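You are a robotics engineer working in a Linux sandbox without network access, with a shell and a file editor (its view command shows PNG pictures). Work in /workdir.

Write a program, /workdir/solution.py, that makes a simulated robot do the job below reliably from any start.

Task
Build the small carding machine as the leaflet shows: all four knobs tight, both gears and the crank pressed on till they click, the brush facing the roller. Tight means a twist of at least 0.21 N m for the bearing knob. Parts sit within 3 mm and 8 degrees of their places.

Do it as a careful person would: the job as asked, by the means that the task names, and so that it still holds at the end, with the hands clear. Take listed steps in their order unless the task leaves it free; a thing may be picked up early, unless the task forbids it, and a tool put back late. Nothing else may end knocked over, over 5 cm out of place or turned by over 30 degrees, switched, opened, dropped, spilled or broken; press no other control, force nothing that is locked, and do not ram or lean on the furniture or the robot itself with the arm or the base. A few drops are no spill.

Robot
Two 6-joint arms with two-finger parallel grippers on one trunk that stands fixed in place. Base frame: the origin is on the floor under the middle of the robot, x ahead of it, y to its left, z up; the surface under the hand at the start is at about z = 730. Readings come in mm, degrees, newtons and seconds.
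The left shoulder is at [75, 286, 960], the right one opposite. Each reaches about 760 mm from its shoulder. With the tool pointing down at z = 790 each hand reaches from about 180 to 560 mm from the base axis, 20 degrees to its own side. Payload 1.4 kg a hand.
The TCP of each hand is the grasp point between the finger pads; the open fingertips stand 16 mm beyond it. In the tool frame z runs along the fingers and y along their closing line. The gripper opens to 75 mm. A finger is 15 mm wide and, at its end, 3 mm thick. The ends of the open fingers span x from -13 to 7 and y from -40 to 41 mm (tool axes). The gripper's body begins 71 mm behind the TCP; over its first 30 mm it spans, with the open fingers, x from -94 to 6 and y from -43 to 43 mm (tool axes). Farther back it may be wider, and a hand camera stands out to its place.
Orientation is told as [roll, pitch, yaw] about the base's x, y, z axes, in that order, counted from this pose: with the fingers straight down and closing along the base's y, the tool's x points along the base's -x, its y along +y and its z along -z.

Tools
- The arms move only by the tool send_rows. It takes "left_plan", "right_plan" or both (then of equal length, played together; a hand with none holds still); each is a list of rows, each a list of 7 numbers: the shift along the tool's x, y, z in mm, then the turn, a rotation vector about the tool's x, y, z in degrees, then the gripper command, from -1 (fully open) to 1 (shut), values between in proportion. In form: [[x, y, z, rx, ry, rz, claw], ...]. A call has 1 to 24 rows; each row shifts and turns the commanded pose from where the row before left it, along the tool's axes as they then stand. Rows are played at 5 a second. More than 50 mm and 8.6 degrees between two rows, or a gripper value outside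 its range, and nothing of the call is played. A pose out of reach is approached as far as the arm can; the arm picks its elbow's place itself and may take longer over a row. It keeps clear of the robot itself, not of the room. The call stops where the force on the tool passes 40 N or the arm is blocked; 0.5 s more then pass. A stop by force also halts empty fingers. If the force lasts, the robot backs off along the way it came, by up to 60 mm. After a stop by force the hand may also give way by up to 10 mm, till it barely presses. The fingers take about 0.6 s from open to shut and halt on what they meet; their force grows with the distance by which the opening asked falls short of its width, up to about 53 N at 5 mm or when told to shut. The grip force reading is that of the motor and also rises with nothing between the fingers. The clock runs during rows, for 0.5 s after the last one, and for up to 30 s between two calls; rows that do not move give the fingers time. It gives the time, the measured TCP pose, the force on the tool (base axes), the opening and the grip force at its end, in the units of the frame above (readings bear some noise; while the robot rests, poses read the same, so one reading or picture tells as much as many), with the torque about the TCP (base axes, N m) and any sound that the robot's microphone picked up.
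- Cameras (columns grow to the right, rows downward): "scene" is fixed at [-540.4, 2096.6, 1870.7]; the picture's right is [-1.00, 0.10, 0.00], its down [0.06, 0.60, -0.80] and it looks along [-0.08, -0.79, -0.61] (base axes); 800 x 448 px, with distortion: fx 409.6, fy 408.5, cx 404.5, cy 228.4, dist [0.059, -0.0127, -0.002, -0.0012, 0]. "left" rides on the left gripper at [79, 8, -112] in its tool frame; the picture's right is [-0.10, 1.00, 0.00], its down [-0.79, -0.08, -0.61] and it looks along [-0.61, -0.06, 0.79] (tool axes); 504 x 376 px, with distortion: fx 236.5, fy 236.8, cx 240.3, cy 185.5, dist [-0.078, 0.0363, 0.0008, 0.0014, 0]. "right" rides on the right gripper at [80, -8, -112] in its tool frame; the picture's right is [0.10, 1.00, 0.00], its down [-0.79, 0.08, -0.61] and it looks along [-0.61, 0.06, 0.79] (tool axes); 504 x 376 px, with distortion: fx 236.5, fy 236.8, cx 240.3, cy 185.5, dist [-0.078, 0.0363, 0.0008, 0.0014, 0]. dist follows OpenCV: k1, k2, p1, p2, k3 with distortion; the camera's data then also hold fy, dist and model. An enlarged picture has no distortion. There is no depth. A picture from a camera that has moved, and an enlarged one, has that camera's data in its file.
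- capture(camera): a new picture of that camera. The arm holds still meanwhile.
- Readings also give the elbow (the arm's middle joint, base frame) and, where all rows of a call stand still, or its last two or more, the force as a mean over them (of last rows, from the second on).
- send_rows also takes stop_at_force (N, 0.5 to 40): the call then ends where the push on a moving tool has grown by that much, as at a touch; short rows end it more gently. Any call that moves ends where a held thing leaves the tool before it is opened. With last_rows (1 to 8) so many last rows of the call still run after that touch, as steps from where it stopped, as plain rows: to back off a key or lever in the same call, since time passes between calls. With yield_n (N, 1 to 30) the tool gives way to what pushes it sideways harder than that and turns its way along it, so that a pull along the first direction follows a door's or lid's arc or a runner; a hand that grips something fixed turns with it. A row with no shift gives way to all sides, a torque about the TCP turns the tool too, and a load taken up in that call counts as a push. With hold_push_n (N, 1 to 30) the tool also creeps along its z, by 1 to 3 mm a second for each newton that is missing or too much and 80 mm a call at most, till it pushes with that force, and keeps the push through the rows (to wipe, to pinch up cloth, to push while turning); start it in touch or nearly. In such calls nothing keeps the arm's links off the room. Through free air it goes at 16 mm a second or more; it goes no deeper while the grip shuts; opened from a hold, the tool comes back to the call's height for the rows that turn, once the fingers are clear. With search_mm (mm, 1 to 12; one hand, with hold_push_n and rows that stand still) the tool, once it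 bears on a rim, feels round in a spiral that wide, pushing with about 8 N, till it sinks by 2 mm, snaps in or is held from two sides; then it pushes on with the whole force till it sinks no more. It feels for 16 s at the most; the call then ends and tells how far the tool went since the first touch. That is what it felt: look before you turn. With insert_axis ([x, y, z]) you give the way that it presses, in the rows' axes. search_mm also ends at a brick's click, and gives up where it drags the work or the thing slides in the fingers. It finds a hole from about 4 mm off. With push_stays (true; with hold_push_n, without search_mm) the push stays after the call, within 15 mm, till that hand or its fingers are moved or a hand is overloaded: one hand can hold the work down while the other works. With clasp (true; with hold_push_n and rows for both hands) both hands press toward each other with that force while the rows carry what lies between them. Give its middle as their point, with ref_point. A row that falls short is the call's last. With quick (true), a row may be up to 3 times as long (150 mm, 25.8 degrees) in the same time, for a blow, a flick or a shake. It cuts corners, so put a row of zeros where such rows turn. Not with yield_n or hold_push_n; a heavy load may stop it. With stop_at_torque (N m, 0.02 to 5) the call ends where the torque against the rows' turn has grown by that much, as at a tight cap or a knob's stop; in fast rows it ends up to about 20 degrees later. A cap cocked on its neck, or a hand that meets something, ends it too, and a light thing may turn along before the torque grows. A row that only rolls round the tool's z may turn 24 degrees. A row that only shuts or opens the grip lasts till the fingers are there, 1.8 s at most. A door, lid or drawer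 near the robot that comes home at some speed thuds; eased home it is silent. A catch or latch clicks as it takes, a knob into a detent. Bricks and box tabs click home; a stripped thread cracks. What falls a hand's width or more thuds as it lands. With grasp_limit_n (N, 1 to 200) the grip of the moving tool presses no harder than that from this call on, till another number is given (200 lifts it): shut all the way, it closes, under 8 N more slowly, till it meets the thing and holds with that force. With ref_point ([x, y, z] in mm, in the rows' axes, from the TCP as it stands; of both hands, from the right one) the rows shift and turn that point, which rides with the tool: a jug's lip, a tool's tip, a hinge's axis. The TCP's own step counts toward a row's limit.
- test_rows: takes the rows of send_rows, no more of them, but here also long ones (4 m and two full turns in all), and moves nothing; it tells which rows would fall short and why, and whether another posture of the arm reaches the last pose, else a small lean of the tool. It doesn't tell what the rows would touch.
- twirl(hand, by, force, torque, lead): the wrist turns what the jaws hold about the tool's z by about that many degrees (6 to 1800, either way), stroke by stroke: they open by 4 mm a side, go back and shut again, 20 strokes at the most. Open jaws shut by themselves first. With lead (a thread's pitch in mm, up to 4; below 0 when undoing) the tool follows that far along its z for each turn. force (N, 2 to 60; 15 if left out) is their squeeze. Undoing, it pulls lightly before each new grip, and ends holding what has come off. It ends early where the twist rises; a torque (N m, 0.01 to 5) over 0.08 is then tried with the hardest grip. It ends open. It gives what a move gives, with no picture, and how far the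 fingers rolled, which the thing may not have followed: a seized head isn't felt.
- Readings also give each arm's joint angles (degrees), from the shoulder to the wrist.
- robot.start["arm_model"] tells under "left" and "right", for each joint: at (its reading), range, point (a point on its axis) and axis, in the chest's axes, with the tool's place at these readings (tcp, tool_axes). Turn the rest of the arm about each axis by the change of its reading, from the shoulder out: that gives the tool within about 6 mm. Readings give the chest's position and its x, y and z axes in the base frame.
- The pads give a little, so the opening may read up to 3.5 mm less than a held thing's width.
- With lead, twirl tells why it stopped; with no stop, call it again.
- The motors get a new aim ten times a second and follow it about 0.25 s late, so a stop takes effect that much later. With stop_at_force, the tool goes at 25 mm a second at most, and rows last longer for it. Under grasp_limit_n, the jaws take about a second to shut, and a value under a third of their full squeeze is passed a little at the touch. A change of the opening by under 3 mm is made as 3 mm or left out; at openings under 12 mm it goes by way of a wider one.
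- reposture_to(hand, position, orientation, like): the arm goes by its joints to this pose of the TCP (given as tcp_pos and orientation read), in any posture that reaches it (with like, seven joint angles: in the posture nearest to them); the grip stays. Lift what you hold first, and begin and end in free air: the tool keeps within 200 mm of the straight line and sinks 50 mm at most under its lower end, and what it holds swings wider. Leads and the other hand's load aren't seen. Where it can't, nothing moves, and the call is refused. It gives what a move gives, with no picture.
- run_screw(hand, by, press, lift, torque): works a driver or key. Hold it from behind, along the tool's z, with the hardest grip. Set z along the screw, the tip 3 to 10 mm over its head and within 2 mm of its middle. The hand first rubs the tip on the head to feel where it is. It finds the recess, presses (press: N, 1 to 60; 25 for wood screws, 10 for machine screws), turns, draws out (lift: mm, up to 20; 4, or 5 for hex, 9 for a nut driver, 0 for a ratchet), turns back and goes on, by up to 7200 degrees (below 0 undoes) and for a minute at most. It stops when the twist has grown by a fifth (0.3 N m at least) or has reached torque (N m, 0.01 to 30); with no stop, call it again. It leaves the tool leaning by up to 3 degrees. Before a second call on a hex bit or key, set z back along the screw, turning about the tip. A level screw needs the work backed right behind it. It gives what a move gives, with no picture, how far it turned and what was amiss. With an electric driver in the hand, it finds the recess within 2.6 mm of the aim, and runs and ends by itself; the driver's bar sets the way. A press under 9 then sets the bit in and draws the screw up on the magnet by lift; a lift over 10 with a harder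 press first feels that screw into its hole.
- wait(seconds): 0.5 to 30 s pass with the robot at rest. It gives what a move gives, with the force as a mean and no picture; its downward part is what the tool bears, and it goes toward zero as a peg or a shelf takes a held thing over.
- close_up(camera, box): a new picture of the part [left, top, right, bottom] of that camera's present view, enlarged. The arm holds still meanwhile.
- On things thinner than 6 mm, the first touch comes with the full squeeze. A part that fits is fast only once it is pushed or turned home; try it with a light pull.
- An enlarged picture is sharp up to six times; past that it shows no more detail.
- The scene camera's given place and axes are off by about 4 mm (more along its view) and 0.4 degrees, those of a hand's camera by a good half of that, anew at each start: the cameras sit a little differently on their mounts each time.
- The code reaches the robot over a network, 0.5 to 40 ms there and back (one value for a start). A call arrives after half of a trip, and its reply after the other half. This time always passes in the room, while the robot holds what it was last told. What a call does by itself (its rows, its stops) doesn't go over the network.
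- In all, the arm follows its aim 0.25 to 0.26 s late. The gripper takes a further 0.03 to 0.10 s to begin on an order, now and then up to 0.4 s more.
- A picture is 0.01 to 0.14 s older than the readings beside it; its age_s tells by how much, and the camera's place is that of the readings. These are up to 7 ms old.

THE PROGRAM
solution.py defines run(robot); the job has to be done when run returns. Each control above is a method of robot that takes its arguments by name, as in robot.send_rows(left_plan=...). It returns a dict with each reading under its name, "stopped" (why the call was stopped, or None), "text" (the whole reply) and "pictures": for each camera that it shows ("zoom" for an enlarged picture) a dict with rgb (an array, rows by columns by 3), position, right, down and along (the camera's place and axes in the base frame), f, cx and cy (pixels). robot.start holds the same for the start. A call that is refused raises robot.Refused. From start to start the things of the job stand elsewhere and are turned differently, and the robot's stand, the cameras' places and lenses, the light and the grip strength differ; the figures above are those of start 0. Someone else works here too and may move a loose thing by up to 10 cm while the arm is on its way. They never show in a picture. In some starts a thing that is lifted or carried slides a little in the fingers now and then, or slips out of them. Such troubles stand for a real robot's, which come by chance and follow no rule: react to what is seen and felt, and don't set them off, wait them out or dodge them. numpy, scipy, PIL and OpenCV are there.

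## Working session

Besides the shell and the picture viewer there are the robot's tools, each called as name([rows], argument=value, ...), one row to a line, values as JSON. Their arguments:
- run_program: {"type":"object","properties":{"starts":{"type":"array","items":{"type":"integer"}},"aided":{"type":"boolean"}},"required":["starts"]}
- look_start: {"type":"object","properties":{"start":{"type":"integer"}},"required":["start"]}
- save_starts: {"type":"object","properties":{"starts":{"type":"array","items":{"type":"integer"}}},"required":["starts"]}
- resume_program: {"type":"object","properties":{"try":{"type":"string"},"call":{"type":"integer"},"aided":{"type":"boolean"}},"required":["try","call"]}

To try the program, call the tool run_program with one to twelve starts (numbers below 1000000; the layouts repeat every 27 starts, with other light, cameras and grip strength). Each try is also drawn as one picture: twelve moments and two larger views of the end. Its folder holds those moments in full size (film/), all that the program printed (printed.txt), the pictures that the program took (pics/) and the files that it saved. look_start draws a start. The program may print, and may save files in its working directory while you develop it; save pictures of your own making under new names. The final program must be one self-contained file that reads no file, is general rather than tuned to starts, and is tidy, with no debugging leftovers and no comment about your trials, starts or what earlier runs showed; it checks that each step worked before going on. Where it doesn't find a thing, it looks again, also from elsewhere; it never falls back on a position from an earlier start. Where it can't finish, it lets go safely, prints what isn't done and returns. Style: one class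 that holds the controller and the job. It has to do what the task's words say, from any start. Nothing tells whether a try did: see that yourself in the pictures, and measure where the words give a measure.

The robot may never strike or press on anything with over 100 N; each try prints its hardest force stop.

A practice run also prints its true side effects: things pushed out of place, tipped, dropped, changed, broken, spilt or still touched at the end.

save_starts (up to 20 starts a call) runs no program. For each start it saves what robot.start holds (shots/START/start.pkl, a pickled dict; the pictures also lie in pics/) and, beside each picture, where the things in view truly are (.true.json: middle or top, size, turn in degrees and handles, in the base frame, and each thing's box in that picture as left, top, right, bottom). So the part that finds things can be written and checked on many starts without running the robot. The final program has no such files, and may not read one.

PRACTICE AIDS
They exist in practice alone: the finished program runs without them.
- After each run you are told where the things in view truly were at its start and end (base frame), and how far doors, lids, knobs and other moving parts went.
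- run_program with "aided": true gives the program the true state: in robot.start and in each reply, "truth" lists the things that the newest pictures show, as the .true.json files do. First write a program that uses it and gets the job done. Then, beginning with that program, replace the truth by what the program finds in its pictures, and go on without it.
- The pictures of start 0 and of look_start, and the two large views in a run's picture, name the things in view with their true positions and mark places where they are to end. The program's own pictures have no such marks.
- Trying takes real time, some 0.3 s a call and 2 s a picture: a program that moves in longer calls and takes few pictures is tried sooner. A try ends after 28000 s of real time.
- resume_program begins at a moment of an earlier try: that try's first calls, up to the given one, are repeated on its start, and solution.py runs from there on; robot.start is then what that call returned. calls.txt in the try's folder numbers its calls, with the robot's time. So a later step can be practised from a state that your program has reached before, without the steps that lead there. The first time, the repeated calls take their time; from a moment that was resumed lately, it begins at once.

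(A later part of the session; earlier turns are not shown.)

```bash
cd /workdir; ls runs | tail -15; cat runs/073_start199/printed.txt; ls runs/073_start199/pics; cat dev/src/f_finding.py
```

```text
072_start191
072_start192
072_start193
073_start196
073_start197
073_start198
073_start199
073_start200
073_start201
073_start202
073_start203
073_start204
073_start205
073_start206
073_start207
Stopped: the board is not to be seen.
Not done: feed chute, far block, near block, large roller, small roller, far cap, near cap, far left washer, near left washer, far right washer, near right washer, far left knob, far right knob, near left knob, near right knob, large gear, small gear, crank, pick, brush
000_left.json
000_left.png
000_right.json
000_right.png
000_scene.json
000_scene.png
001_zoom.json
001_zoom.png
002_zoom.json
002_zoom.png
006_zoom.json
006_zoom.png
007_zoom.json
007_zoom.png
011_zoom.json
011_zoom.png
012_zoom.json
012_zoom.png
016_zoom.json
016_zoom.png
017_zoom.json
017_zoom.png
    # ------------------------------------------------------------ finding

    def surprise(self, view, without=()):
        """On a coarse raster: the depth of what is known, and how much better each stuff explains the colour."""
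        tone = tones(cv2.resize(view.rgb, tuple(view.size // 4), interpolation=cv2.INTER_AREA))
        rows, columns = np.indices(tone.shape[:2])
        pixels = np.stack([columns, rows], -1).reshape(-1, 2) * 4 + 1.5
        camera = self.eye(view)
        rays = np.c_[(pixels - view.centre) / view.f, np.ones(len(pixels))] @ camera[:3, :3].T
        depth, expected = (v.reshape(rows.shape) for v in self.first_hits(camera[:3, 3], rays, without=without))
        likely = np.exp(-mismatch(tone[..., None, :], slice(None)) / 2) / STUFF_SPREAD.prod(2)
        likely = likely.transpose(2, 3, 0, 1)
        likely[SHINY, 0] += 0.2 / STUFF_SPREAD[SHINY].prod(2)[..., None] * (tone[..., 0] > view.glare)
        likely = likely + 0.1 * likely[:, ::-1] + 0.5 * likely[STUFF['any']].max(0) + 0.2
        known = [likely[k].max(0) * cv2.dilate(np.uint8(expected == k), np.ones((3, 3))) for k in np.unique(expected)]
        ratio = np.clip(np.log(likely / np.max(known, 0)), -3, 3) * self.in_view(view, pixels).reshape(rows.shape)
        ratio = np.where((expected == STUFF['any']) & np.isfinite(depth), np.minimum(ratio, 0), ratio)
        return SimpleNamespace(view=view, camera=camera, rays=rays, depth=depth, ratio=ratio)

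    def colour_score(self, model, poses, maps):
        """How well a model's skin at each pose explains colours that nothing known explains; 1 is a full view."""
        skin, score = model.skin, np.zeros(len(poses))
        shaded = (poses[:, 2, :3] @ skin.normal.T < 0.6).astype(int)
        for m in maps:
            relative = inverse(m.camera) @ poses
            middle = carry(relative, [model.centre])[:, 0]
            reach = m.view.size / 2 + (m.view.f * length(model.extent) / np.maximum(middle[:, 2:], 1))
            near = np.flatnonzero((np.abs(self.project(m.view, middle) - m.view.size / 2) < reach).all(1))
            point = carry(relative[near], skin.point)
            cell = np.floor(self.project(m.view, point) / 4).astype(int)
            inside = ((cell >= 0) & (cell < m.view.size // 4)).all(-1) & (point[..., 2] > 20)
            column, row = np.moveaxis(cell * inside[..., None], -1, 0)
            facing = -(skin.normal @ np.swapaxes(relative[near, :3, :3], 1, 2) * unit(point)).sum(-1)
            shown = inside & (facing > 0) & (point[..., 2] < m.depth[row, column] + 8)
            score[near] += (m.ratio[skin.stuff, shaded[near], row, column] * facing * shown) @ skin.area
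        return score / (0.75 * skin.area.sum())

    def heights(self):
        """A function that sets poses down on the bare bench or, where piled, on whatever is known to lie there."""
        bench = self.where(self.bench)
        x, y = grid(np.arange(-260, 400, 5.0), np.arange(-640, 700, 5.0))
        top = carry(bench, [1e5 * Z])[0]
        depth = self.first_hits(top, carry(bench, np.c_[x, y, 0 * x]) - top)[0]
        bare = np.where((np.abs(x) < 165) & (np.abs(y) < 440), 0.0, -9)
        levels = np.stack([bare, np.clip((1 - depth) * 1e5, -9, 140)]).reshape(2, 132, -1)
        levels[1] = cv2.erode(levels[1], np.ones((2, 2)))

        def set_down(model, poses, piled):
            points = carry(inverse(bench) @ poses, model.hull[::len(model.hull) // 120 + 1])
            i, j = np.moveaxis(np.clip(np.rint((points[..., :2] + [260, 640]) / 5), 0, [131, 267]).astype(int), -1, 0)
            return shifted(poses, (levels[piled[:, None], i, j] - points[..., 2]).max(1)[:, None] * Z)
        return set_down

    def evolve(self, poses, tags, score, jitter, settle, apart):
        """Improve poses by random changes that shrink, keeping several distinct ones alive. Best first."""
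        for scale in (1, 1, 0.8, 0.6, 0.45, 0.3, 0.2, 0.12, 0):
            poses = settle(poses, tags)
            merit, kept = score(poses), []
            order = np.argsort(-merit)
            while len(order) and len(kept) < 12 + 40 * scale:
                kept.append(order[0])
                order = order[length(difference(poses[order[:1]], poses[order]) / apart) > 1.1 - 0.6 * scale]
            parents = np.r_[kept, self.random.choice(kept, int(500 * (scale > 0)))].astype(int)
            change = self.random.normal(size=(len(parents), 6)) * jitter * scale
            change[:len(kept)] = 0
            poses, tags = nudged(poses[parents], change), tags[parents]
        return poses, merit[kept]

    def candidates(self, model, views, near=None, tried=()):
        """Poses at which a thing that has come to rest might lie, by its colours, with their scores.

        The search favours the place near, if one is given, and passes over the poses in tried.
        """
        maps, set_down = [self.surprise(view) for view in views], self.heights()
        level = self.where(self.bench)[2, 3] + np.sort(model.extent)[0]
        common = np.bincount(model.skin.stuff, model.skin.area, len(STUFFS)) > 0.25 * model.skin.area.sum()
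        seeds, weights = [], []
        for m in maps:
            ahead = np.minimum((level - m.camera[2, 3]) / np.minimum(m.rays[:, 2], -1e-3), m.depth.ravel())
            width = int(35 * m.view.f / np.median(ahead)) + 1  # what is alike over 140 mm is no part
            m.ratio -= np.maximum(uniform_filter(m.ratio, (1, 1, width, width), mode='nearest'), 0)
            seeds.append(m.camera[:3, 3] + ahead[:, None] * m.rays)
            likeness = np.maximum(cv2.blur(m.ratio[common].max((0, 1)), (2, 2)).ravel(), 0)
            weights.append(likeness ** 2 * (ahead / m.view.f) ** 2)
        seeds, weights = np.concatenate(seeds), np.concatenate(weights)
        spot = carry(inverse(self.where(self.bench)), seeds)
        weights = weights * (np.abs(spot[:, 0] - 40) < 260) * (np.abs(spot[:, 1]) < 620)
        weights *= 1 if near is None else np.exp(-(length(seeds - near) / 150) ** 2)
        for T in tried:
            weights *= distance(model, carry(inverse(T), seeds)) > 20
        if not weights.any():
            return [], []
        count, hull = 4000, ConvexHull(model.hull)
        corners = model.hull[hull.simplices]
        area = length(np.cross(corners[:, 1] - corners[:, 0], corners[:, 2] - corners[:, 0]))
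        down = hull.equations[self.random.choice(len(area), count, p=area / area.sum()), :3]
        R = spin(2, self.random.uniform(0, 360, count)) @ turning(
            unit(np.cross(down, -Z) + 1e-6 * X) * np.degrees(np.arccos(np.clip(-down[:, 2:], -1, 1))))
        R[::3] = Rotation.random(len(R[::3]), self.random).as_matrix()
        anchors = model.centre + 0.4 * model.extent * self.random.uniform(-1, 1, (count, 3))
        places = seeds[self.random.choice(len(seeds), count, p=weights / weights.sum())]
        poses, centred = pose(places + (R @ (model.centre - anchors)[..., None])[..., 0], R), pose(-model.centre)
        size = length(model.extent)
        tilt, yaw = np.minimum(12, 300 / size), np.minimum(25, 700 / size)
        found, merit = self.evolve(
            poses, (self.random.uniform(size=count) < 0.25).astype(int),
            lambda T: self.colour_score(model, T @ centred, maps) - 0.004 * (T[:, 2, 3] - level),
            np.array([3 + size / 12] * 3 + [tilt, tilt, yaw]),
            lambda T, piled: set_down(model, T @ centred, piled) @ inverse(centred),
            np.array([8 + size / 6] * 3 + [70] * 3))
        return found @ centred, merit

    def try_pose(self, thing, T, views, doubt):
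        """Fit a thing to views from a guess. Gives the evidence for it, its support and the state reached."""
        before = self.snapshot()
        self.believe(thing, thing.parent, inverse(self.where(thing.parent)) @ T, doubt)
        thing.support = thing.evidence = thing.parallax = 0.0
        self.match(views, self.with_riders(thing))
        trial = SimpleNamespace(evidence=thing.evidence + self.notch_evidence(thing, self.where(thing), views),
                                support=thing.support, parallax=thing.parallax, pose=self.where(thing),
                                state=self.snapshot())
        self.restore(before)
        return trial

    def notch_evidence(self, thing, T, views):
        """How far the places where a bar at pose T has its notches stand out more than the plain wood beside them."""
        notches, total = thing.model.notches, 0.0
        for view in views if notches else ():
            camera = self.eye(view)
            points = carry(T, notches.point + np.array([0, -12, 12, -24, 24])[:, None, None] * Y)
            rays, seen = points[:3] - camera[:3, 3], carry(inverse(camera), points)
            pixels = self.project(view, seen)
            free = self.first_hits(camera[:3, 3], rays.reshape(-1, 3), without=[thing])[0].reshape(3, -1) > 1
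            shown = (free & self.in_view(view, pixels[:3])).all(0)
            facing = -(notches.normal @ T[:3, :3].T * unit(rays[0])).sum(1)
            smooth = cv2.GaussianBlur(view.rgb, (0, 0), 1)
            tone = tones(cv2.remap(smooth, np.float32(pixels), None, cv2.INTER_LINEAR)) * [1, 1.5, 1.5]
            contrast = length(tone[1:3] - tone[0]).min(0) - length(tone[3:] - tone[1:3]).min(0)
            weight = np.clip(facing * view.f / np.maximum(seen[0, :, 2], 1) - 0.25, 0, 1) * shown
            total += weight @ (np.clip(contrast / 0.12, 0, 1) - 0.25)
        return total

    def best_guise(self, thing, trial, views):
        """The best of a fit and of the fits of the thing's other guises at the same place, and by what margin."""
        pivot = thing.model.pivot
        others = [self.try_pose(thing, trial.pose @ pose(pivot, R) @ pose(-pivot), views, [1.5, 1.5, 1, 3, 3, 1])
                  for R in thing.model.guises[1:]]
        trials = [trial] + others
        merit = np.array([t.evidence + 0.5 * t.pose[2, 2] for t in trials])
        if thing.left_at:
            upward = (self.where(thing.left_at[0]) @ thing.left_at[1])[2, :3]
            merit += [8 * (t.pose[2, :3] @ upward > 0.9) for t in trials]
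        thing.margin = merit.max() - np.sort(np.r_[-np.inf, merit])[-2]
        return trials[merit.argmax()]

    def find(self, thing, views, near=None):
        """Search kept views for a loose thing: by its colours, where it was last, and where a hand left it."""
        model, tried, trials = thing.model, [], []
        guesses = [] if thing.lost else [(self.where(thing), 0.3)]
        if thing.left_at:
            guesses.append((self.where(thing.left_at[0]) @ thing.left_at[1], 0.3))
        thing.lost, thing.parent = True, self.bench
        for most in (5, 10, 15):
            poses, scores = self.candidates(model, views, near, tried)
            for T, score in zip(poses, scores):
                if score > max(0.15, 0.4 * scores[0]) and len(tried) < most and all(
                        distance(model, carry(inverse(other) @ T, model.hull)).max() > 7 for other in tried):
                    tried.append(T)
                    guesses.append((T, score))
            for T, score in guesses:
                trial = self.try_pose(thing, T, views, [4, 4, 1.5, 7, 7, min(10, 400 / length(model.extent))])
                trials += [(trial.evidence + 3 * score, trial)] if trial.support > FOUND and trial.evidence > 0 else []
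            if trials or not guesses:
                break
            guesses = []
        best = self.best_guise(thing, max(trials, key=lambda item: item[0])[1], views) if trials else None
        thing.lost = best is None or best.support < FOUND or best.evidence < 1.5
        if not thing.lost:
            self.restore(best.state)
            self.loosen(thing, [1, 1, 0.5, 1, 1, 0.5])
            thing.support = best.support
        return not thing.lost

    def find_bench(self, views):
        """Find the board by its colours, then let its edges and those of the things on it set the arms right."""
        maps = [self.surprise(view) for view in views]
        marks = [(MODELS['bench'], np.eye(4), 4)]
        marks += [(t.model, t.local, 1) for t in (self.frame, self.named('large gear')[0])]
        x, y, yaw = grid(np.arange(300, 720, 40), np.arange(-320, 400, 40), np.arange(-24, 25, 8))
        poses, _ = self.evolve(
            pose(np.c_[x, y, 0 * x + BOARD_HEIGHT], spin(2, yaw)), 0 * x,
            lambda T: sum(share * self.colour_score(m, T @ local, maps) for m, local, share in marks),
            np.array([20, 20, 0, 0, 0, 3]), lambda T, _: T, np.array([40] * 3 + [8] * 3))
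        start = self.snapshot()
        for T in poses:
            self.bench.local = T
            for thing in self.things:
                thing.lost = False
            if all(self.match([view], self.things)[0] > LIKELY for view in views):
                return True
            self.restore(start)
        for thing in self.things:
            thing.lost = True
        return False

    def find_frame(self):
        """Look at the frame with both cameras and fit it anew, since it may have been moved. Gives the views."""
        frame, views = self.frame, []
        points = carry(self.where(frame), frame.model.centre + (frame.model.extent + [40, 0, 0]) * CUBE * [1, 1, 0.5])
        last, slide = self.where(frame), np.array([1, 1, 0, 0, 0, 0.35])
        for hand in 2 * self.hands_for(points):
            if len(views) < 2:
                self.believe(frame, self.bench, frame.local, 4 * slide)
                with contextlib.suppress(Trouble):
                    sights = [view.sight for view in views]
                    views.append(self.look_at(hand, points, (300, 380, 460), self.with_riders(frame), sights))
        if not views:
            raise Trouble('there is no place to see the frame from')
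        maps = [self.surprise(view, without=self.with_riders(frame)) for view in views]
        poses, _ = self.evolve(nudged(last, 40 * slide * self.random.normal(size=(600, 6))), np.zeros(600),
                               lambda T: self.colour_score(frame.model, T, maps), 10 * slide, lambda T, _: T,
                               np.array([15] * 3 + [6] * 3))
        trials = [self.try_pose(frame, T, views, 4 * slide + 0.03) for T in [last, self.where(frame), *poses[:4]]]
        self.restore(max(trials, key=lambda trial: trial.evidence).state)
        self.loosen(frame, BUDGE)
        frame.checked = True
        return views

    def hands_for(self, points):
        """The free hands, the one nearest to the points first."""
        return sorted((hand for hand in SIDE if not self.arms[hand].load),
                      key=lambda hand: length(points.mean(0) - SHOULDER * [1, SIDE[hand], 1]))

    def survey(self):
        """Look over the whole bench, each round from other sides, till nothing is missing."""
        x, y = grid([-115, -40, 40, 115], [-135, -45, 45, 135])
        tiles = [(a, side * b) for side in (1, -1) for a, b in ((-90, 130), (130, 130), (130, 390), (-90, 390))]
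        views, sights = [], {tile: [] for tile in tiles}
        for _ in range(3):
            for tile in tiles:
                points = carry(self.where(self.bench), np.c_[x + tile[0], y + tile[1], 0 * x + 10])
                for hand in self.hands_for(points):
                    with contextlib.suppress(Trouble):
                        views.append(self.look_at(hand, points, (330, 400, 480), unlike=sights[tile]))
                        sights[tile].append(views[-1].sight)
                        break
            for thing in self.things:
                if thing.lost:
                    thing.checked = False
                    self.find(thing, views)
            if not any(thing.lost for thing in self.things):
                return

    def look_twice(self, thing, cloud, views, wide=False):
        """Add views from two new sides of the place where a part is thought to lie or, if wide, of all round it."""
        points, ranges = np.r_[cloud, cloud.mean(0) + 30 * CUBE], length(thing.model.extent) + np.array([150, 200, 270])
        if wide:
            middle = np.r_[cloud.mean(0)[:2], self.where(self.bench)[2, 3] + 15]
            points, ranges = middle + 130 * CUBE * [1, 1, 0], (330, 400)
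        for _ in range(2):
            sights = [view.sight for view in views]
            views.append(self.look_at(self.hands_for(points)[0], points, ranges, [thing], sights))
        return views

    def inspect(self, thing, views):
        """Look for a part from close by, then round that place, then on the whole bench."""
        cloud = carry(self.where(thing), thing.model.cloud)
        for wide in (False, True):
            if self.find(thing, self.look_twice(thing, cloud, views, wide), cloud.mean(0)):
                thing.checked = not wide and thing.margin > 8
                return
        self.survey()
        if thing.lost:
            raise Trouble(f'the {thing.kind} is not to be seen')

    def make_sure(self, thing):
        """Inspect a part till it has been seen from close by, and it is clear which way up it lies."""
        views = []
        for _ in range(3):
            if not thing.checked and not isinstance(thing.parent, str):
                self.inspect(thing, views)

    def named(self, kind):
        return [thing for thing in self.things if thing.kind == kind]
```

```bash
cd /workdir; cat dev/src/j_job.py; cat runs/073_start200/printed.txt; cat runs/073_start203/printed.txt
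```

```text
    # ------------------------------------------------------------ the job

    def prepare(self):
        """Find the board, turning the arms to other sides if need be, and then the parts on it."""
        swings = [25, 50, 5]
        while not self.find_bench([self.snap(hand) for hand in SIDE]):
            if not swings:
                raise Trouble('the board is not to be seen')
            swing = swings.pop(0)
            for hand in SIDE:
                with contextlib.suppress(Trouble):
                    self.go_to(hand, self.rest_joints(hand) + swing * np.eye(6)[0])
        for kind in LOOSE:
            self.add_thing(kind, self.bench, np.eye(4), np.ones(6))
        for hand in SIDE:
            self.rest(hand)
        self.survey()

    def choose(self, place):
        """The part that is in a hand or on the seat already, or else the one that is most easily brought there."""
        parts = [t for t in self.named(place.kind) if not any(t is other.part for other in self.seats)]
        if any(t.lost for t in parts):
            self.survey()
        parts = [t for t in parts if not t.lost]
        if not parts:
            raise Trouble(f'no {place.kind} is to be seen')
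        for thing in sorted(parts, key=lambda t: not isinstance(t.parent, str)):
            if len(parts) == 1 or isinstance(thing.parent, str) or length(self.offset(thing, place)).max() < 70:
                return thing
        ends, grips = self.end_costs(parts[0], place), GRIPS[place.kind]
        return min(parts, key=lambda t: min((grips.cost + cost + np.minimum(ends[hand], 30)).min()
                                            for hand, cost in self.start_costs(t).items()))

    def mount(self, place):
        """Fill one seat of the leaflet, starting over after each trouble."""
        self.clicked, self.used_grips = False, []
        for attempt in range(TRIES):
            self.whim = 2 * attempt * unit(self.random.normal(size=3))
            try:
                if attempt:
                    self.recover(attempt % 3 == 0)
                return self.fit_part(place)
            except SETBACKS as trouble:
                print(f'{place.name}: {trouble}')
        raise Trouble(f'the {place.name} could not be fitted')

    def fit_part(self, place):
        for arm in self.arms.values():
            if arm.load and arm.load.kind != place.kind:
                self.put_down(arm.load)
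        self.stage(place)
        if place.axle is not None and not any(arm.load for arm in self.arms.values()):
            self.vacate([(FORECOURT, self.where(self.frame))])
        thing = self.choose(place)
        self.make_sure(thing)
        close = not isinstance(thing.parent, str) and length(self.offset(thing, place)).max() < 7
        if close and not self.is_on(thing, place):
            with contextlib.suppress(Trouble):
                self.review(thing, place, [])
        if not self.is_on(thing, place):
            self.fetch(thing, place)
            self.review(thing, place, self.set_on(thing, place))
        if place.kind == 'knob':
            self.screw(thing, place)
        if place.axle is not None and not self.clicked:
            self.press(thing, place)
        self.fasten(thing, place)

    def fasten(self, thing, place):
        """Count a part as mounted: from now on it rides on the frame, on its seat."""
        doubt = [0.9, 0.4, 0.2, 0.1, 0.1, 0.3] if 'roller' in place.kind else [0.4, 0.4, 0.2, 0.3, 0.3, 0.3]
        self.believe(thing, self.frame, inverse(self.where(self.frame)) @ self.target(place), doubt)
        place.part = thing

    def withdraw(self, hand):
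        """Take a hand back, letting go of all but its load. A load that has gone is looked for below where it was."""
        arm, thing = self.arms[hand], self.arms[hand].load
        if thing and not self.holds(hand, arm.width):
            arm.load, thing.lost, thing.checked = None, True, False
            below = self.heights()(thing.model, self.where(thing)[None], np.ones(1, int))[0]
            self.believe(thing, self.bench, inverse(self.where(self.bench)) @ below, np.ones(6))
        if not arm.load and arm.claw == 1:
            self.fingers(hand, self.opening(hand) + SPARE)
        self.rest(hand)

    def recover(self, afresh):
        """After a trouble, get the hands clear and look at what was near them; afresh, a held part is laid down too."""
        tools = np.array([self.where(hand)[:3, 3] for hand in SIDE])
        near = [t for t in self.loose_parts() if distance(t.model, carry(inverse(self.where(t)), tools)).min() < 80]
        for hand in SIDE:
            with contextlib.suppress(Trouble):
                self.withdraw(hand)
        self.find_frame()
        for thing in near:
            thing.checked = False
            self.make_sure(thing)
        for arm in self.arms.values():
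            if arm.load and afresh:
                self.put_down(arm.load)

    def check(self):
        """Look the machine over. A seat whose part only rests on it, and has gone, counts as empty again."""
        self.match(self.find_frame(), self.with_riders(self.frame))
        for place in self.seats:
            thing = place.part
            if place.kind in ('chute', 'pick', 'brush') and thing.mass > 10 and thing.support < 0.4:
                place.part, thing.checked = None, False
                self.make_sure(thing)
                if self.is_on(thing, place):
                    self.fasten(thing, place)

    def clear_away(self):
        """Lay down whatever is still held and take both hands back."""
        for hand, arm in self.arms.items():
            for _ in range(3):
                with contextlib.suppress(*SETBACKS):
                    self.withdraw(hand)
                    if arm.load:
                        self.put_down(arm.load)
                        self.rest(hand)

    def build(self):
        """Work through the leaflet, and tell what came of it."""
        try:
            self.prepare()
            for _ in range(2):
                for place in self.seats:
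                    if place.part is None:
                        self.mount(place)
                self.check()
                if all(place.part for place in self.seats):
                    break
        except SETBACKS as trouble:
            print(f'Stopped: {trouble}.')
        self.clear_away()
        missing = [place.name for place in self.seats if place.part is None]
        print('Not done: ' + ', '.join(missing) if missing else 'The carding machine is built.')


def run(robot):
    CardingMachineBuilder(robot).build()

near right knob: the grip on the knob missed
near right knob: the knob is out of reach
near right knob: the knob is out of reach
near right knob: the knob is out of reach
near right knob: the knob is out of reach
near right knob: the knob is out of reach
near right knob: the knob is out of reach
near right knob: the knob is out of reach
Stopped: the near right knob could not be fitted.
Not done: near right knob, large gear, small gear, crank, pick, brush
feed chute: the chute is not where it was
large gear: stopped in row 8 (left hand): the held thing left the tool
large gear: the large gear is out of reach
large gear: the large gear is out of reach
large gear: the large gear is out of reach
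large gear: the large gear is out of reach
large gear: the large gear is out of reach
large gear: the large gear is out of reach
large gear: the large gear is out of reach
Stopped: the large gear could not be fitted.
Not done: large gear, small gear, crank, pick, brush
```

save_starts(starts=[199])

```text
shots/199: start.pkl, pics/000_scene.true.json, pics/000_right.true.json, pics/000_left.true.json
```

```bash
cd /workdir; cat /tmp/sh.py; python3 /tmp/sh.py 073_start199 1 2 6 7 11 12; cat dev/t40.py; ls runs/073_start200/pics | tail -30; ls runs/073_start203/pics | tail -12; cat dev/src/i_handling.py
```

```text
import cv2,sys,numpy as np,glob
d=glob.glob('/workdir/runs/'+sys.argv[1])[-1]
ims=[]
for n in sys.argv[2:]:
    im=cv2.resize(cv2.imread(glob.glob(f'{d}/pics/{int(n):03d}_*.png')[0]),(400,298));cv2.putText(im,n,(5,20),0,0.7,(0,255,255),2);ims.append(im)
while len(ims)%4: ims.append(ims[0]*0)
cv2.imwrite('/workdir/pics/sheet.png',np.vstack([np.hstack(ims[i:i+4]) for i in range(0,len(ims),4)]))
"""offline: rebuild views of a self-contained run from its pictures"""
from t24 import *
def adopt(b,start):
    st=pickle.load(open(f'/workdir/shots/{start}/start.pkl','rb'));keep=b.reading;b.reading=st
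    for h in SIDE:
        a=b.arms[h];a.lens=st['pictures'][h];a.mount=inverse(b.read_pose(h))@b.picture_pose(a.lens)
        idx=np.arange(len(b.cov))[a.slot][MOUNT];a.errors=a.errors.copy();a.errors[MOUNT]=0;b.cov[idx]=0;b.cov[:,idx]=0;b.cov[idx,idx]=ARM_DOUBT[MOUNT]**2
    b.reading=keep
def pic(run,n):
    f='/workdir/runs/%s/pics/%03d_zoom'%(run,n);d=json.load(open(f+'.json'));d['rgb']=np.array(Image.open(f+'.png').convert('RGB'));return d
def place_arm(b,hand,p,width=None):
    T=b.picture_pose(p)@inverse(b.arms[hand].mount);rd=dict(b.reading)
    rd[hand+'_tcp_pos']=T[:3,3];rd[hand+'_orientation']=Rotation.from_matrix(T[:3,:3]@DOWN.T).as_euler('xyz',degrees=True)
    rd[hand+'_joint angles']=np.insert(backward(hand,T)[0],2,0)
    if width: rd[hand+'_width']=width
    b.take_reading(rd)
def views(b,run,**ns):
    ps={h:pic(run,n) for h,n in ns.items()}
    for h,p in ps.items(): place_arm(b,h,p)
    return [b.prepare_view(h,p) for h,p in ps.items()]
if __name__=='__main__':
    run='068_start163';b=off('063_start109/cp_near_right_knob.pkl');adopt(b,163)
    b.balance('left',pic(run,1));b.balance('right',pic(run,2))
    place=b.seats[14];knob=[t for t in b.named('knob') if not any(t is s.part for s in b.seats)][0]
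    print(place.name,f1(b.where(knob)[:3,3]))
    b.loosen(b.frame,[2,2,0,0,0,.5])
    for kw in (dict(left=833,right=834),dict(left=838,right=839)):
        vs=views(b,run,**kw);b.absorb(vs);print('frame',b.frame.support)
    vs=[]
    for n in (898,900):
        v=views(b,run,right=n);b.absorb(v);vs.append(b.keep(v[0]))
    print(b.find(knob,vs),f1(b.where(knob)[:3,3]),f1(b.where(knob)[:3,2]),knob.support)
    for n in (904,906):
        v=views(b,run,right=n);b.reading['right_width']=38;b.loosen(knob,[1,1,.5,1,1,1]);b.absorb(v);print(n,knob.support)
    b.believe(knob,'right',inverse(b.where('right'))@b.where(knob),[.1]*6);b.loosen(knob,[0.5, 0.4, 0.5, 0.8, 1, 0.8],10*Z);b.arms['right'].load=knob;b.arms['right'].width=28
    b.reading['right_width']=27
    print('local',f1(knob.local[:3,3]),f1(knob.local[:3,2]))
    save(b,'/tmp/k163.pkl')
936_zoom.json
936_zoom.png
939_zoom.json
939_zoom.png
941_zoom.json
941_zoom.png
945_zoom.json
945_zoom.png
947_zoom.json
947_zoom.png
950_zoom.json
950_zoom.png
952_zoom.json
952_zoom.png
955_zoom.json
955_zoom.png
957_zoom.json
957_zoom.png
959_zoom.json
959_zoom.png
962_zoom.json
962_zoom.png
965_zoom.json
965_zoom.png
967_zoom.json
967_zoom.png
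970_zoom.json
970_zoom.png
973_zoom.json
973_zoom.png
940_zoom.json
940_zoom.png
955_zoom.json
955_zoom.png
971_zoom.json
971_zoom.png
984_zoom.json
984_zoom.png
992_zoom.json
992_zoom.png
997_zoom.json
997_zoom.png

    # ------------------------------------------------------------ handling a part

    def views_of(self, thing, hands, spots=()):
        """From each camera, a view of a thing with its surroundings and enlarged ones of the spots it can see."""
        T, views = self.where(thing), []
        for hand in hands:
            views.append(self.snap(hand, carry(T, thing.model.centre + (thing.model.extent + 25) * CUBE)))
            for spot in spots:
                pixel = self.project(views[-1], carry(inverse(self.camera(hand)), [spot]))
                if length(thing.model.extent) > 40 and self.in_view(views[-1], pixel)[0]:
                    views.insert(0, self.snap(hand, spot + 20 * CUBE))
        return views

    def holds(self, hand, width, lean=0):
        return max(width - 7.5, 0.35 * width) < self.opening(hand) < width + 3 + abs(lean) / 2

    def watch(self, thing, hands, spots=()):
        """Measure anew how a held part sits in the fingers, and how it stands to what is round it.

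        How far a small part is from the hand's own camera is only taken from the other one.
        """
        hand = thing.parent
        if not self.holds(hand, self.arms[hand].width):
            raise Trouble(f'the {thing.kind} has left the fingers')
        views = self.views_of(thing, hands, spots)
        aside = sum(line.worth.sum() for line in self.gather([v for v in views if v.hand != hand], [thing], 5))
        blind = unit(self.arms[hand].mount[:3, 3] - 10 * Z) * (aside < 10 and length(thing.model.extent) < 40)
        if not self.confirm(thing, views, SLIP, pivot=10 * Z, blind=blind):
            raise Trouble(f'the {thing.kind} is not seen in the fingers')

    def grasp(self, thing, hold):
        """Take a part from the other hand, or take it up from where it lies."""
        hand, giver = hold.hand, thing.parent if isinstance(thing.parent, str) else None
        arm, spot, planned = self.arms[hand], [10 * Z], self.where(thing)
        lean = 0
        if not giver:
            lean = LEANS[self.lean_costs(hand, thing, hold.tool[None], np.array([hold.width]), LEANS).argmin()]
        tool, wide = askew(hold.tool, lean), hold.width + SPARE + abs(lean) / 3
        self.used_grips.append(planned @ tool)
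        self.ready(hand, wide)
        self.travel(hand, self.joints_for(hand, planned @ tool @ pose(-BACK_OFF * Z))[0])
        for back in (BACK_OFF, 0):
            self.settle(hand, self.where(thing) @ tool @ pose(-back * Z), spot, 1 + back / 10)
            if giver:
                self.watch(thing, SIDE)
            elif back:
                seen = self.confirm(thing, self.views_of(thing, [hand]), [2, 2, 0.5, 1, 1, 1])
                if not seen or length(difference(planned, self.where(thing))) > 12:
                    thing.checked, thing.left_at = False, None
                    raise Trouble(f'the {thing.kind} is not where it was')
            else:
                self.loosen(thing, [0.5] * 6)
                self.absorb(self.views_of(thing, [hand]))
        self.settle(hand, self.where(thing) @ tool, spot, 1.0)
        self.fingers(hand, 0)
        if not self.holds(hand, hold.width, lean):
            self.fingers(hand, wide)
            self.back_off(hand)
            thing.checked = False
            raise Trouble(f'the grip on the {thing.kind} missed')
        way, held = self.way_out(thing), inverse(self.where(hand)) @ self.where(thing) @ hold.tool
        squared = pose(held[:3, 3] * [1, 0, 1], turning(np.degrees(np.cross(held[:3, 1], Y))) @ held[:3, :3])
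        self.believe(thing, hand, squared @ inverse(hold.tool), [0.1] * 6)
        self.loosen(thing, [0.5, 0.4, 0.5 + abs(lean) / 5, 0.8, 1, 0.8], 10 * Z)
        arm.load, arm.width, thing.left_at = thing, hold.width, None
        if giver:
            self.arms[giver].load = None
            self.fingers(giver, self.arms[giver].width + SPARE)
            self.back_off(giver)
        else:
            self.draw_out(thing, way + abs(lean) / 3 * Z)
        self.watch(thing, SIDE if giver else [hand])

    def draw_out(self, thing, way):
        """Shift a part that was just gripped along way. If it does not come, it is put back."""
        hand = thing.parent
        start = self.where(hand)
        self.glide(hand, shifted(start, way), 5)
        if (shifted(start, way) - self.where(hand))[:3, 3] @ unit(way) > 18 + 4 * WEIGHTS[thing.kind]:
            self.glide(hand, start, 5)
            self.release(thing, self.bench)
            thing.checked = False
            raise Trouble(f'the {thing.kind} is stuck')

    def back_off(self, hand):
        self.glide(hand, self.where(hand) @ pose(-BACK_OFF * Z))

    def release(self, thing, parent):
        """Open the fingers and draw the hand back; the part then rides on parent."""
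        hand = thing.parent
        self.believe(thing, parent, inverse(self.where(parent)) @ self.where(thing), [1, 1, 2, 2, 2, 1])
        self.arms[hand].load, thing.left_at = None, (parent, thing.local)
        self.fingers(hand, self.arms[hand].width + SPARE)
        self.back_off(hand)

    def free_spots(self, model, sides, keep_off):
        """Poses at which a part can lie flat with room round it, also off the (model, pose) pairs in keep_off."""
        bench, set_down, count = self.where(self.bench), self.heights(), 6000
        R = spin(2, self.random.uniform(0, 360, count)) @ sides[self.random.integers(len(sides), size=count)]
        places = carry(bench, self.random.uniform([-160, -540, 0], [160, 640, 0], (count, 3)))
        poses = set_down(model, pose(places, R) @ pose(-model.centre), np.zeros(count, int))
        x, y, _ = np.abs(np.moveaxis(carry(inverse(bench) @ poses, model.cloud[::3]), -1, 0))
        poses = poses[(x < 162).all(1) & ((y < 437).all(1) | (y > 440).all(1))]
        for shift in [0 * X, *spin(2, np.arange(0, 360, 45)) @ (20 * X)]:
            piled = set_down(model, shifted(poses, shift), np.ones(len(poses), int))
            poses = poses[piled[:, 2, 3] < poses[:, 2, 3] + 1]
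        return poses[self.room_off(model, poses, keep_off) > 26]

    @staticmethod
    def room_off(model, poses, keep_off):
        """How far a part at each of some poses stays from all the (model, pose) pairs in keep_off."""
        gaps = np.full(len(poses), np.inf)
        for other, T in keep_off:
            points = carry(inverse(T) @ poses, model.cloud[::3])
            gaps = np.minimum(gaps, distance(other, points.reshape(-1, 3)).reshape(points.shape[:2]).min(1))
        return gaps

    def vacate(self, keep_off):
        """Lay aside the loose parts that are in the way of the (model, pose) pairs in keep_off."""
        for thing in self.loose_parts():
            in_the_way = self.room_off(thing.model, self.where(thing)[None], keep_off)[0] < 14
            if in_the_way and not self.relocate(thing, keep_off):
                self.uncover(thing, keep_off)
                self.relocate(thing, keep_off)

    def loose_parts(self):
        return [t for t in self.things if t.kind in LOOSE and t.parent is self.bench and not t.lost]

    def landings(self, thing, side, keep_off):
        """Free spots on which a hand can lay its part, and their costs; if possible, such that the part lies steady."""
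        hand, model, square = thing.parent, thing.model, Rotation.create_group('O').as_matrix()
        square = square[np.argsort(-(square[:, 2] @ self.where(thing)[2, :3]) - 0.9 * stands(model, square))[:12]]
        choices = [square, Rotation.random(2000, self.random).as_matrix()]
        if side is not None:
            choices.insert(0 if stands(model, side[None])[0] else 1, side[None])
        for sides in choices:
            poses = self.free_spots(model, sides, keep_off)
            for grace in (-3, 0, 3):
                widths = np.full(len(poses), self.arms[hand].width)
                costs = self.hold_costs(hand, poses @ inverse(thing.local), widths, 40 * Z, [thing], grace)
                if np.isfinite(costs).any():
                    return poses[np.isfinite(costs)], costs[np.isfinite(costs)]
        raise Trouble(f'there is no free spot for the {thing.kind}')

    def put_down(self, thing, side=None, keep_off=()):
        """Lay a held part on a free spot in easy reach, on the given side or else little turned."""
        hand = thing.parent
        poses, costs = self.landings(thing, side, keep_off)
        costs += 25 * np.exp(-self.gaps(carry(poses, thing.model.cloud), 0.0, [thing, self.bench], 50.0) / 10)
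        costs += 10 * ~stands(thing.model, poses[:, :3, :3]) + 3 * (1 - poses[:, 2, 2])
        costs += np.abs(poses[:, 0, 3] - 420) / 40
        costs += length(difference(poses @ inverse(thing.local), self.where(hand)[None])) / 150
        costs += 4 * (self.room_off(thing.model, poses, [(FORECOURT, self.where(self.frame))]) < 14)
        goal = poses[costs.argmin()]
        self.travel(hand, self.joints_for(hand, shifted(goal, 25 * Z) @ inverse(thing.local))[0])
        with contextlib.suppress(Trouble):
            self.watch(thing, [hand])
            middle = carry(thing.local, [thing.model.centre])
            self.settle(hand, shifted(goal, 14 * Z) @ inverse(thing.local), middle, 2.5)
        with contextlib.suppress(Trouble):
            self.glide(hand, shifted(goal, -2 * Z) @ inverse(thing.local), 3)
        self.release(thing, self.bench)
        thing.checked = False
        self.make_sure(thing)

    def relocate(self, thing, keep_off=()):
        """Take a part up with the easiest grip, if there is any, and lay it down elsewhere on the same side."""
        self.make_sure(thing)
        grips, starts, side = GRIPS[thing.kind], self.start_costs(thing), self.where(thing)[:3, :3]
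        hand = min(SIDE, key=lambda hand: (grips.cost + starts[hand]).min())
        best = (grips.cost + starts[hand]).argmin()
        if np.isinf(starts[hand][best]):
            return False
        self.grasp(thing, SimpleNamespace(hand=hand, tool=grips.tool[best], width=grips.width[best]))
        self.put_down(thing, side, keep_off)
        return True

    def uncover(self, thing, keep_off=()):
        """Make room for the fingers round a part by laying aside the loose parts that keep them from it."""
        T = self.where(thing)
        keep_off = [(ELBOW_ROOM, pose(T[:3, 3])), (thing.model, T), *keep_off]
        near = sorted((t for t in self.loose_parts() if t is not thing), key=lambda t: self.gap_between(t, thing))
        for count in range(1, min(len(near), 3) + 1):
            if any(np.isfinite(costs).any() for costs in self.start_costs(thing, near[:count]).values()):
                moved = [self.relocate(t, keep_off) for t in near[:count]]
                if any(moved):
                    return
        thing.checked = False
        raise Trouble(f'the {thing.kind} is out of reach')

    def gap_between(self, thing, other):
        return self.room_off(thing.model, self.where(thing)[None], [(other.model, self.where(other))])[0]

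    def hand_over(self, thing, hold):
        """Pass a part to the other hand in the given grip. Gives False if the hands have no place to meet for that."""
        giver, taker, options = thing.parent, hold.hand, []
        poses, own = self.meeting_poses(thing, 12000), inverse(thing.local)
        cost = (self.meeting_costs(giver, poses, own[None]) + self.meeting_costs(taker, poses, hold.tool[None]))[:, 0]
        cost += np.maximum(self.where(self.bench)[0, 3] - 150 - poses[:, 0, 3], 0) / 25
        fit = np.flatnonzero(np.isfinite(cost))
        for hand, tool in ((giver, own), (taker, hold.tool)) if len(fit) else ():
            cost[fit] += np.maximum(self.misreading(hand, poses[fit] @ tool) - 42, 0) / 2
        for k in fit[np.argsort(cost[fit])[:60]]:
            q = self.joints_for(giver, poses[k] @ own)[0]
            taking = self.joints_for(taker, poses[k] @ hold.tool @ pose(np.outer([0, -BACK_OFF], Z)))[0]
            centres, radii = self.arm_shape(giver, q)
            room = min(self.clearance(giver, q[None], with_load=True)[0], self.clearance(taker, taking).min(),
                       self.arms_gap(*self.arm_shape(taker, taking), centres[radii > 20], radii[radii > 20]).min() + 10)
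            if room > 25:
                centres, radii = self.read_shape(giver, q)
                seeming = self.arms_gap(*self.read_shape(taker, taking), centres[radii > 9], radii[radii > 9]).min()
                options.append((cost[k] + max(12 - seeming, 0) / 2, q))
                if seeming > 12:
                    break
        if options:
            self.rest(taker)
            self.travel(giver, min(options, key=lambda option: option[0])[1])
            self.grasp(thing, hold)
        return bool(options)

    def fetch(self, thing, place):
        """Get a part into a hand, in a grip with which it can be put on its seat."""
        grips = GRIPS[thing.kind]
        for grace in (0, 5):
            ends = self.end_costs(thing, place, grace)
            least = min(costs.min() for costs in ends.values())
            if least < 20:
                break
        if np.isinf(least):
            raise Trouble(f'the place of the {place.name} is out of reach')
        if isinstance(thing.parent, str):
            self.watch(thing, [thing.parent])
        for count in range(10):
            hand = thing.parent
            if not isinstance(hand, str):
                self.make_sure(thing)
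                holds = self.plan(thing, self.start_costs(thing), ends)
                if holds:
                    self.grasp(thing, holds[0])
                elif not self.relocate(thing):
                    self.uncover(thing)
                continue
            turned = grips.turns @ inverse(thing.local)
            costs = self.seat_costs(hand, thing, place, turned, np.full(len(turned), self.arms[hand].width), grace + 2)
            ends['held'] = costs.min()
            holds = self.plan(thing, {side: np.full(len(grips.cost), np.inf) for side in SIDE}, ends)
            if len(holds) == 1:
                thing.local = inverse(turned[costs.argmin()])
                return
            if not holds or not self.hand_over(thing, holds[1]) and count % 5 == 4:
                self.put_down(thing)
        raise Trouble(f'there is no good grip on the {thing.kind}')

    def post_watcher(self, thing, spots, way):
        """Bring the free hand's camera to where it sees the spots from another side. Gives the cameras to use."""
        hand = thing.parent
        points = (spots[:, None] + 9 * CUBE).reshape(-1, 3)
        sight = unit(points.mean(0) - self.camera(hand)[:3, 3])
        for q in self.viewpoints(OTHER[hand], points, (230, 300, 380, 470), [self.frame], [sight, -Z], way)[:4]:
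            with contextlib.suppress(Trouble):
                self.go_to(OTHER[hand], q)
                return list(SIDE)
        return [hand]

    def engage(self, thing, place):
        """Line a held part up with its seat and feel it in by a few millimetres. Gives the cameras that see it."""
        hand, way = thing.parent, self.where(self.frame)[:3, :3] @ place.way
        bite = min(place.entry - place.rest + 2, 9)

        def tool(short):
            return self.target(place, short) @ inverse(thing.local)

        def spots():
            return carry(self.target(place, place.entry), place.spots)

        for _ in range(3):
            held = thing.local
            self.travel(hand, self.joints_for(hand, tool(place.entry + place.hover))[0])
            hands = self.post_watcher(thing, np.r_[spots(), carry(self.where(thing), place.spots)], way)
            self.watch(thing, hands)
            if length(difference(held, thing.local)[3:]) < 14:
                break
        if self.frame.support < 0.42 and not self.frame.checked:
            raise Trouble('the frame is not where it was')
        for _ in range(5):
            if place.hover > HOVER:
                self.settle(hand, tool(place.entry + place.hover - 4), carry(thing.local, place.spots), 1.8, way)
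                self.watch(thing, hands)
                self.settle(hand, tool(place.entry + place.hover - 8), carry(thing.local, place.spots), 1.2, way)
            self.settle(hand, tool(place.entry + 8), carry(thing.local, place.spots), 1.8, way)
            self.watch(thing, hands, spots())
            self.settle(hand, tool(place.entry + 1), carry(thing.local, place.spots), 0.8, way, (4.5, 2))
            bottom = tool(place.entry - bite)
            self.glide(hand, bottom, 2.5)
            for radius in (1.5, 3):
                if (self.where(hand) - bottom)[:3, 3] @ way > bite - 4.5:
                    self.stir(hand, tool(place.entry - 2), way, radius, spots().mean(0), FEEL)
                    self.glide(hand, bottom, 2.5)
            self.watch(thing, hands)
            short, aside = self.offset(thing, place)
            if short.max() < place.entry - 2.5 and aside.max() < 2.5:
                return hands
            self.glide(hand, tool(place.entry + place.hover))
        raise Trouble(f'the {thing.kind} does not go in')

    def stir(self, hand, goal, way, radius, point, force):
        """Circle about a pose in a spiral that opens and closes again, bearing lightly against way at a point."""
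        across, rows = unit(np.cross(way, [0.1, 1, 0.1])), np.arange(20)[:, None]
        angle, size = rows * 2 * np.pi / 6.5, radius * np.interp(rows, (0, 7, 15, 19), (0.4, 1, 1, 0))
        self.trace(hand, shifted(goal, size * (np.cos(angle) * across + np.sin(angle) * np.cross(way, across))),
                   np.interp(rows, (0, 2, 17, 19), (0.3, 1, 1, 0)) * self.effort(hand, -force * way, point))

    def set_on(self, thing, place):
        """Put a held part on its seat and let go."""
        hand = thing.parent
        hands = self.engage(thing, place)
        way = self.where(self.frame)[:3, :3] @ place.way
        bottom = self.target(place, place.rest - 2) @ inverse(thing.local)
        self.glide(hand, bottom, 4)
        if (self.where(hand) - bottom)[:3, 3] @ way > 5 or place.axle is not None:
            self.stir(hand, bottom, way, 1.2, carry(self.where(thing), place.spots).mean(0), 2 * FEEL)
        self.release(thing, self.frame)
        self.loosen(self.frame, BUDGE / 2)
        self.frame.checked = False
        return hands

    def review(self, thing, place, hands):
        """See whether a part that was let go stayed where the fingers left it or settled on its seat.

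        Unless the cameras of hands both show it there, closer views from two new sides decide.
        """
        views = self.views_of(thing, hands)
        thing.lost = True
        self.absorb(views)
        left = self.where(thing)
        short = 0 if place.axle is None else self.offset(thing, place)[0][0]
        doubt = [1, 1, 1.5, 2, 2, 1] if place.axle is None else [1, 1, 1.5, 4, 6, 2]
        for closer in (False, True):
            views = self.look_twice(thing, carry(left, thing.model.cloud), []) if closer else views
            trials = [self.try_pose(thing, T, views, doubt) for T in (left, self.target(place, short))]
            best = max(trials, key=lambda trial: trial.evidence)
            self.restore(best.state)
            upright = self.is_upright(thing, best, views)
            seated = best.support > LIKELY and upright and self.is_on(thing, place)
            if seated and best.parallax > 0.35:
                return
        if not upright:
            thing.left_at = None
        if not seated:
            thing.checked = False
            raise Trouble(f'the {place.name} is not seen to sit right')

    def is_upright(self, thing, trial, views):
        """Whether a part that could also stand on its seat upside down is seen to be the right way up."""
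        if thing.kind == 'block':
            return self.notch_evidence(thing, trial.pose, views) > 4
        return thing.kind != 'brush' or self.best_guise(thing, trial, views) is trial

    def is_on(self, thing, place):
        """Whether a part sits on its seat, or far enough on it to be screwed or pressed home."""
        short, aside = self.offset(thing, place)
        allowed = place.entry - 3 if place.rest else 2.6
        return not isinstance(thing.parent, str) and np.abs(short).max() < allowed and aside.max() < 2.5
```

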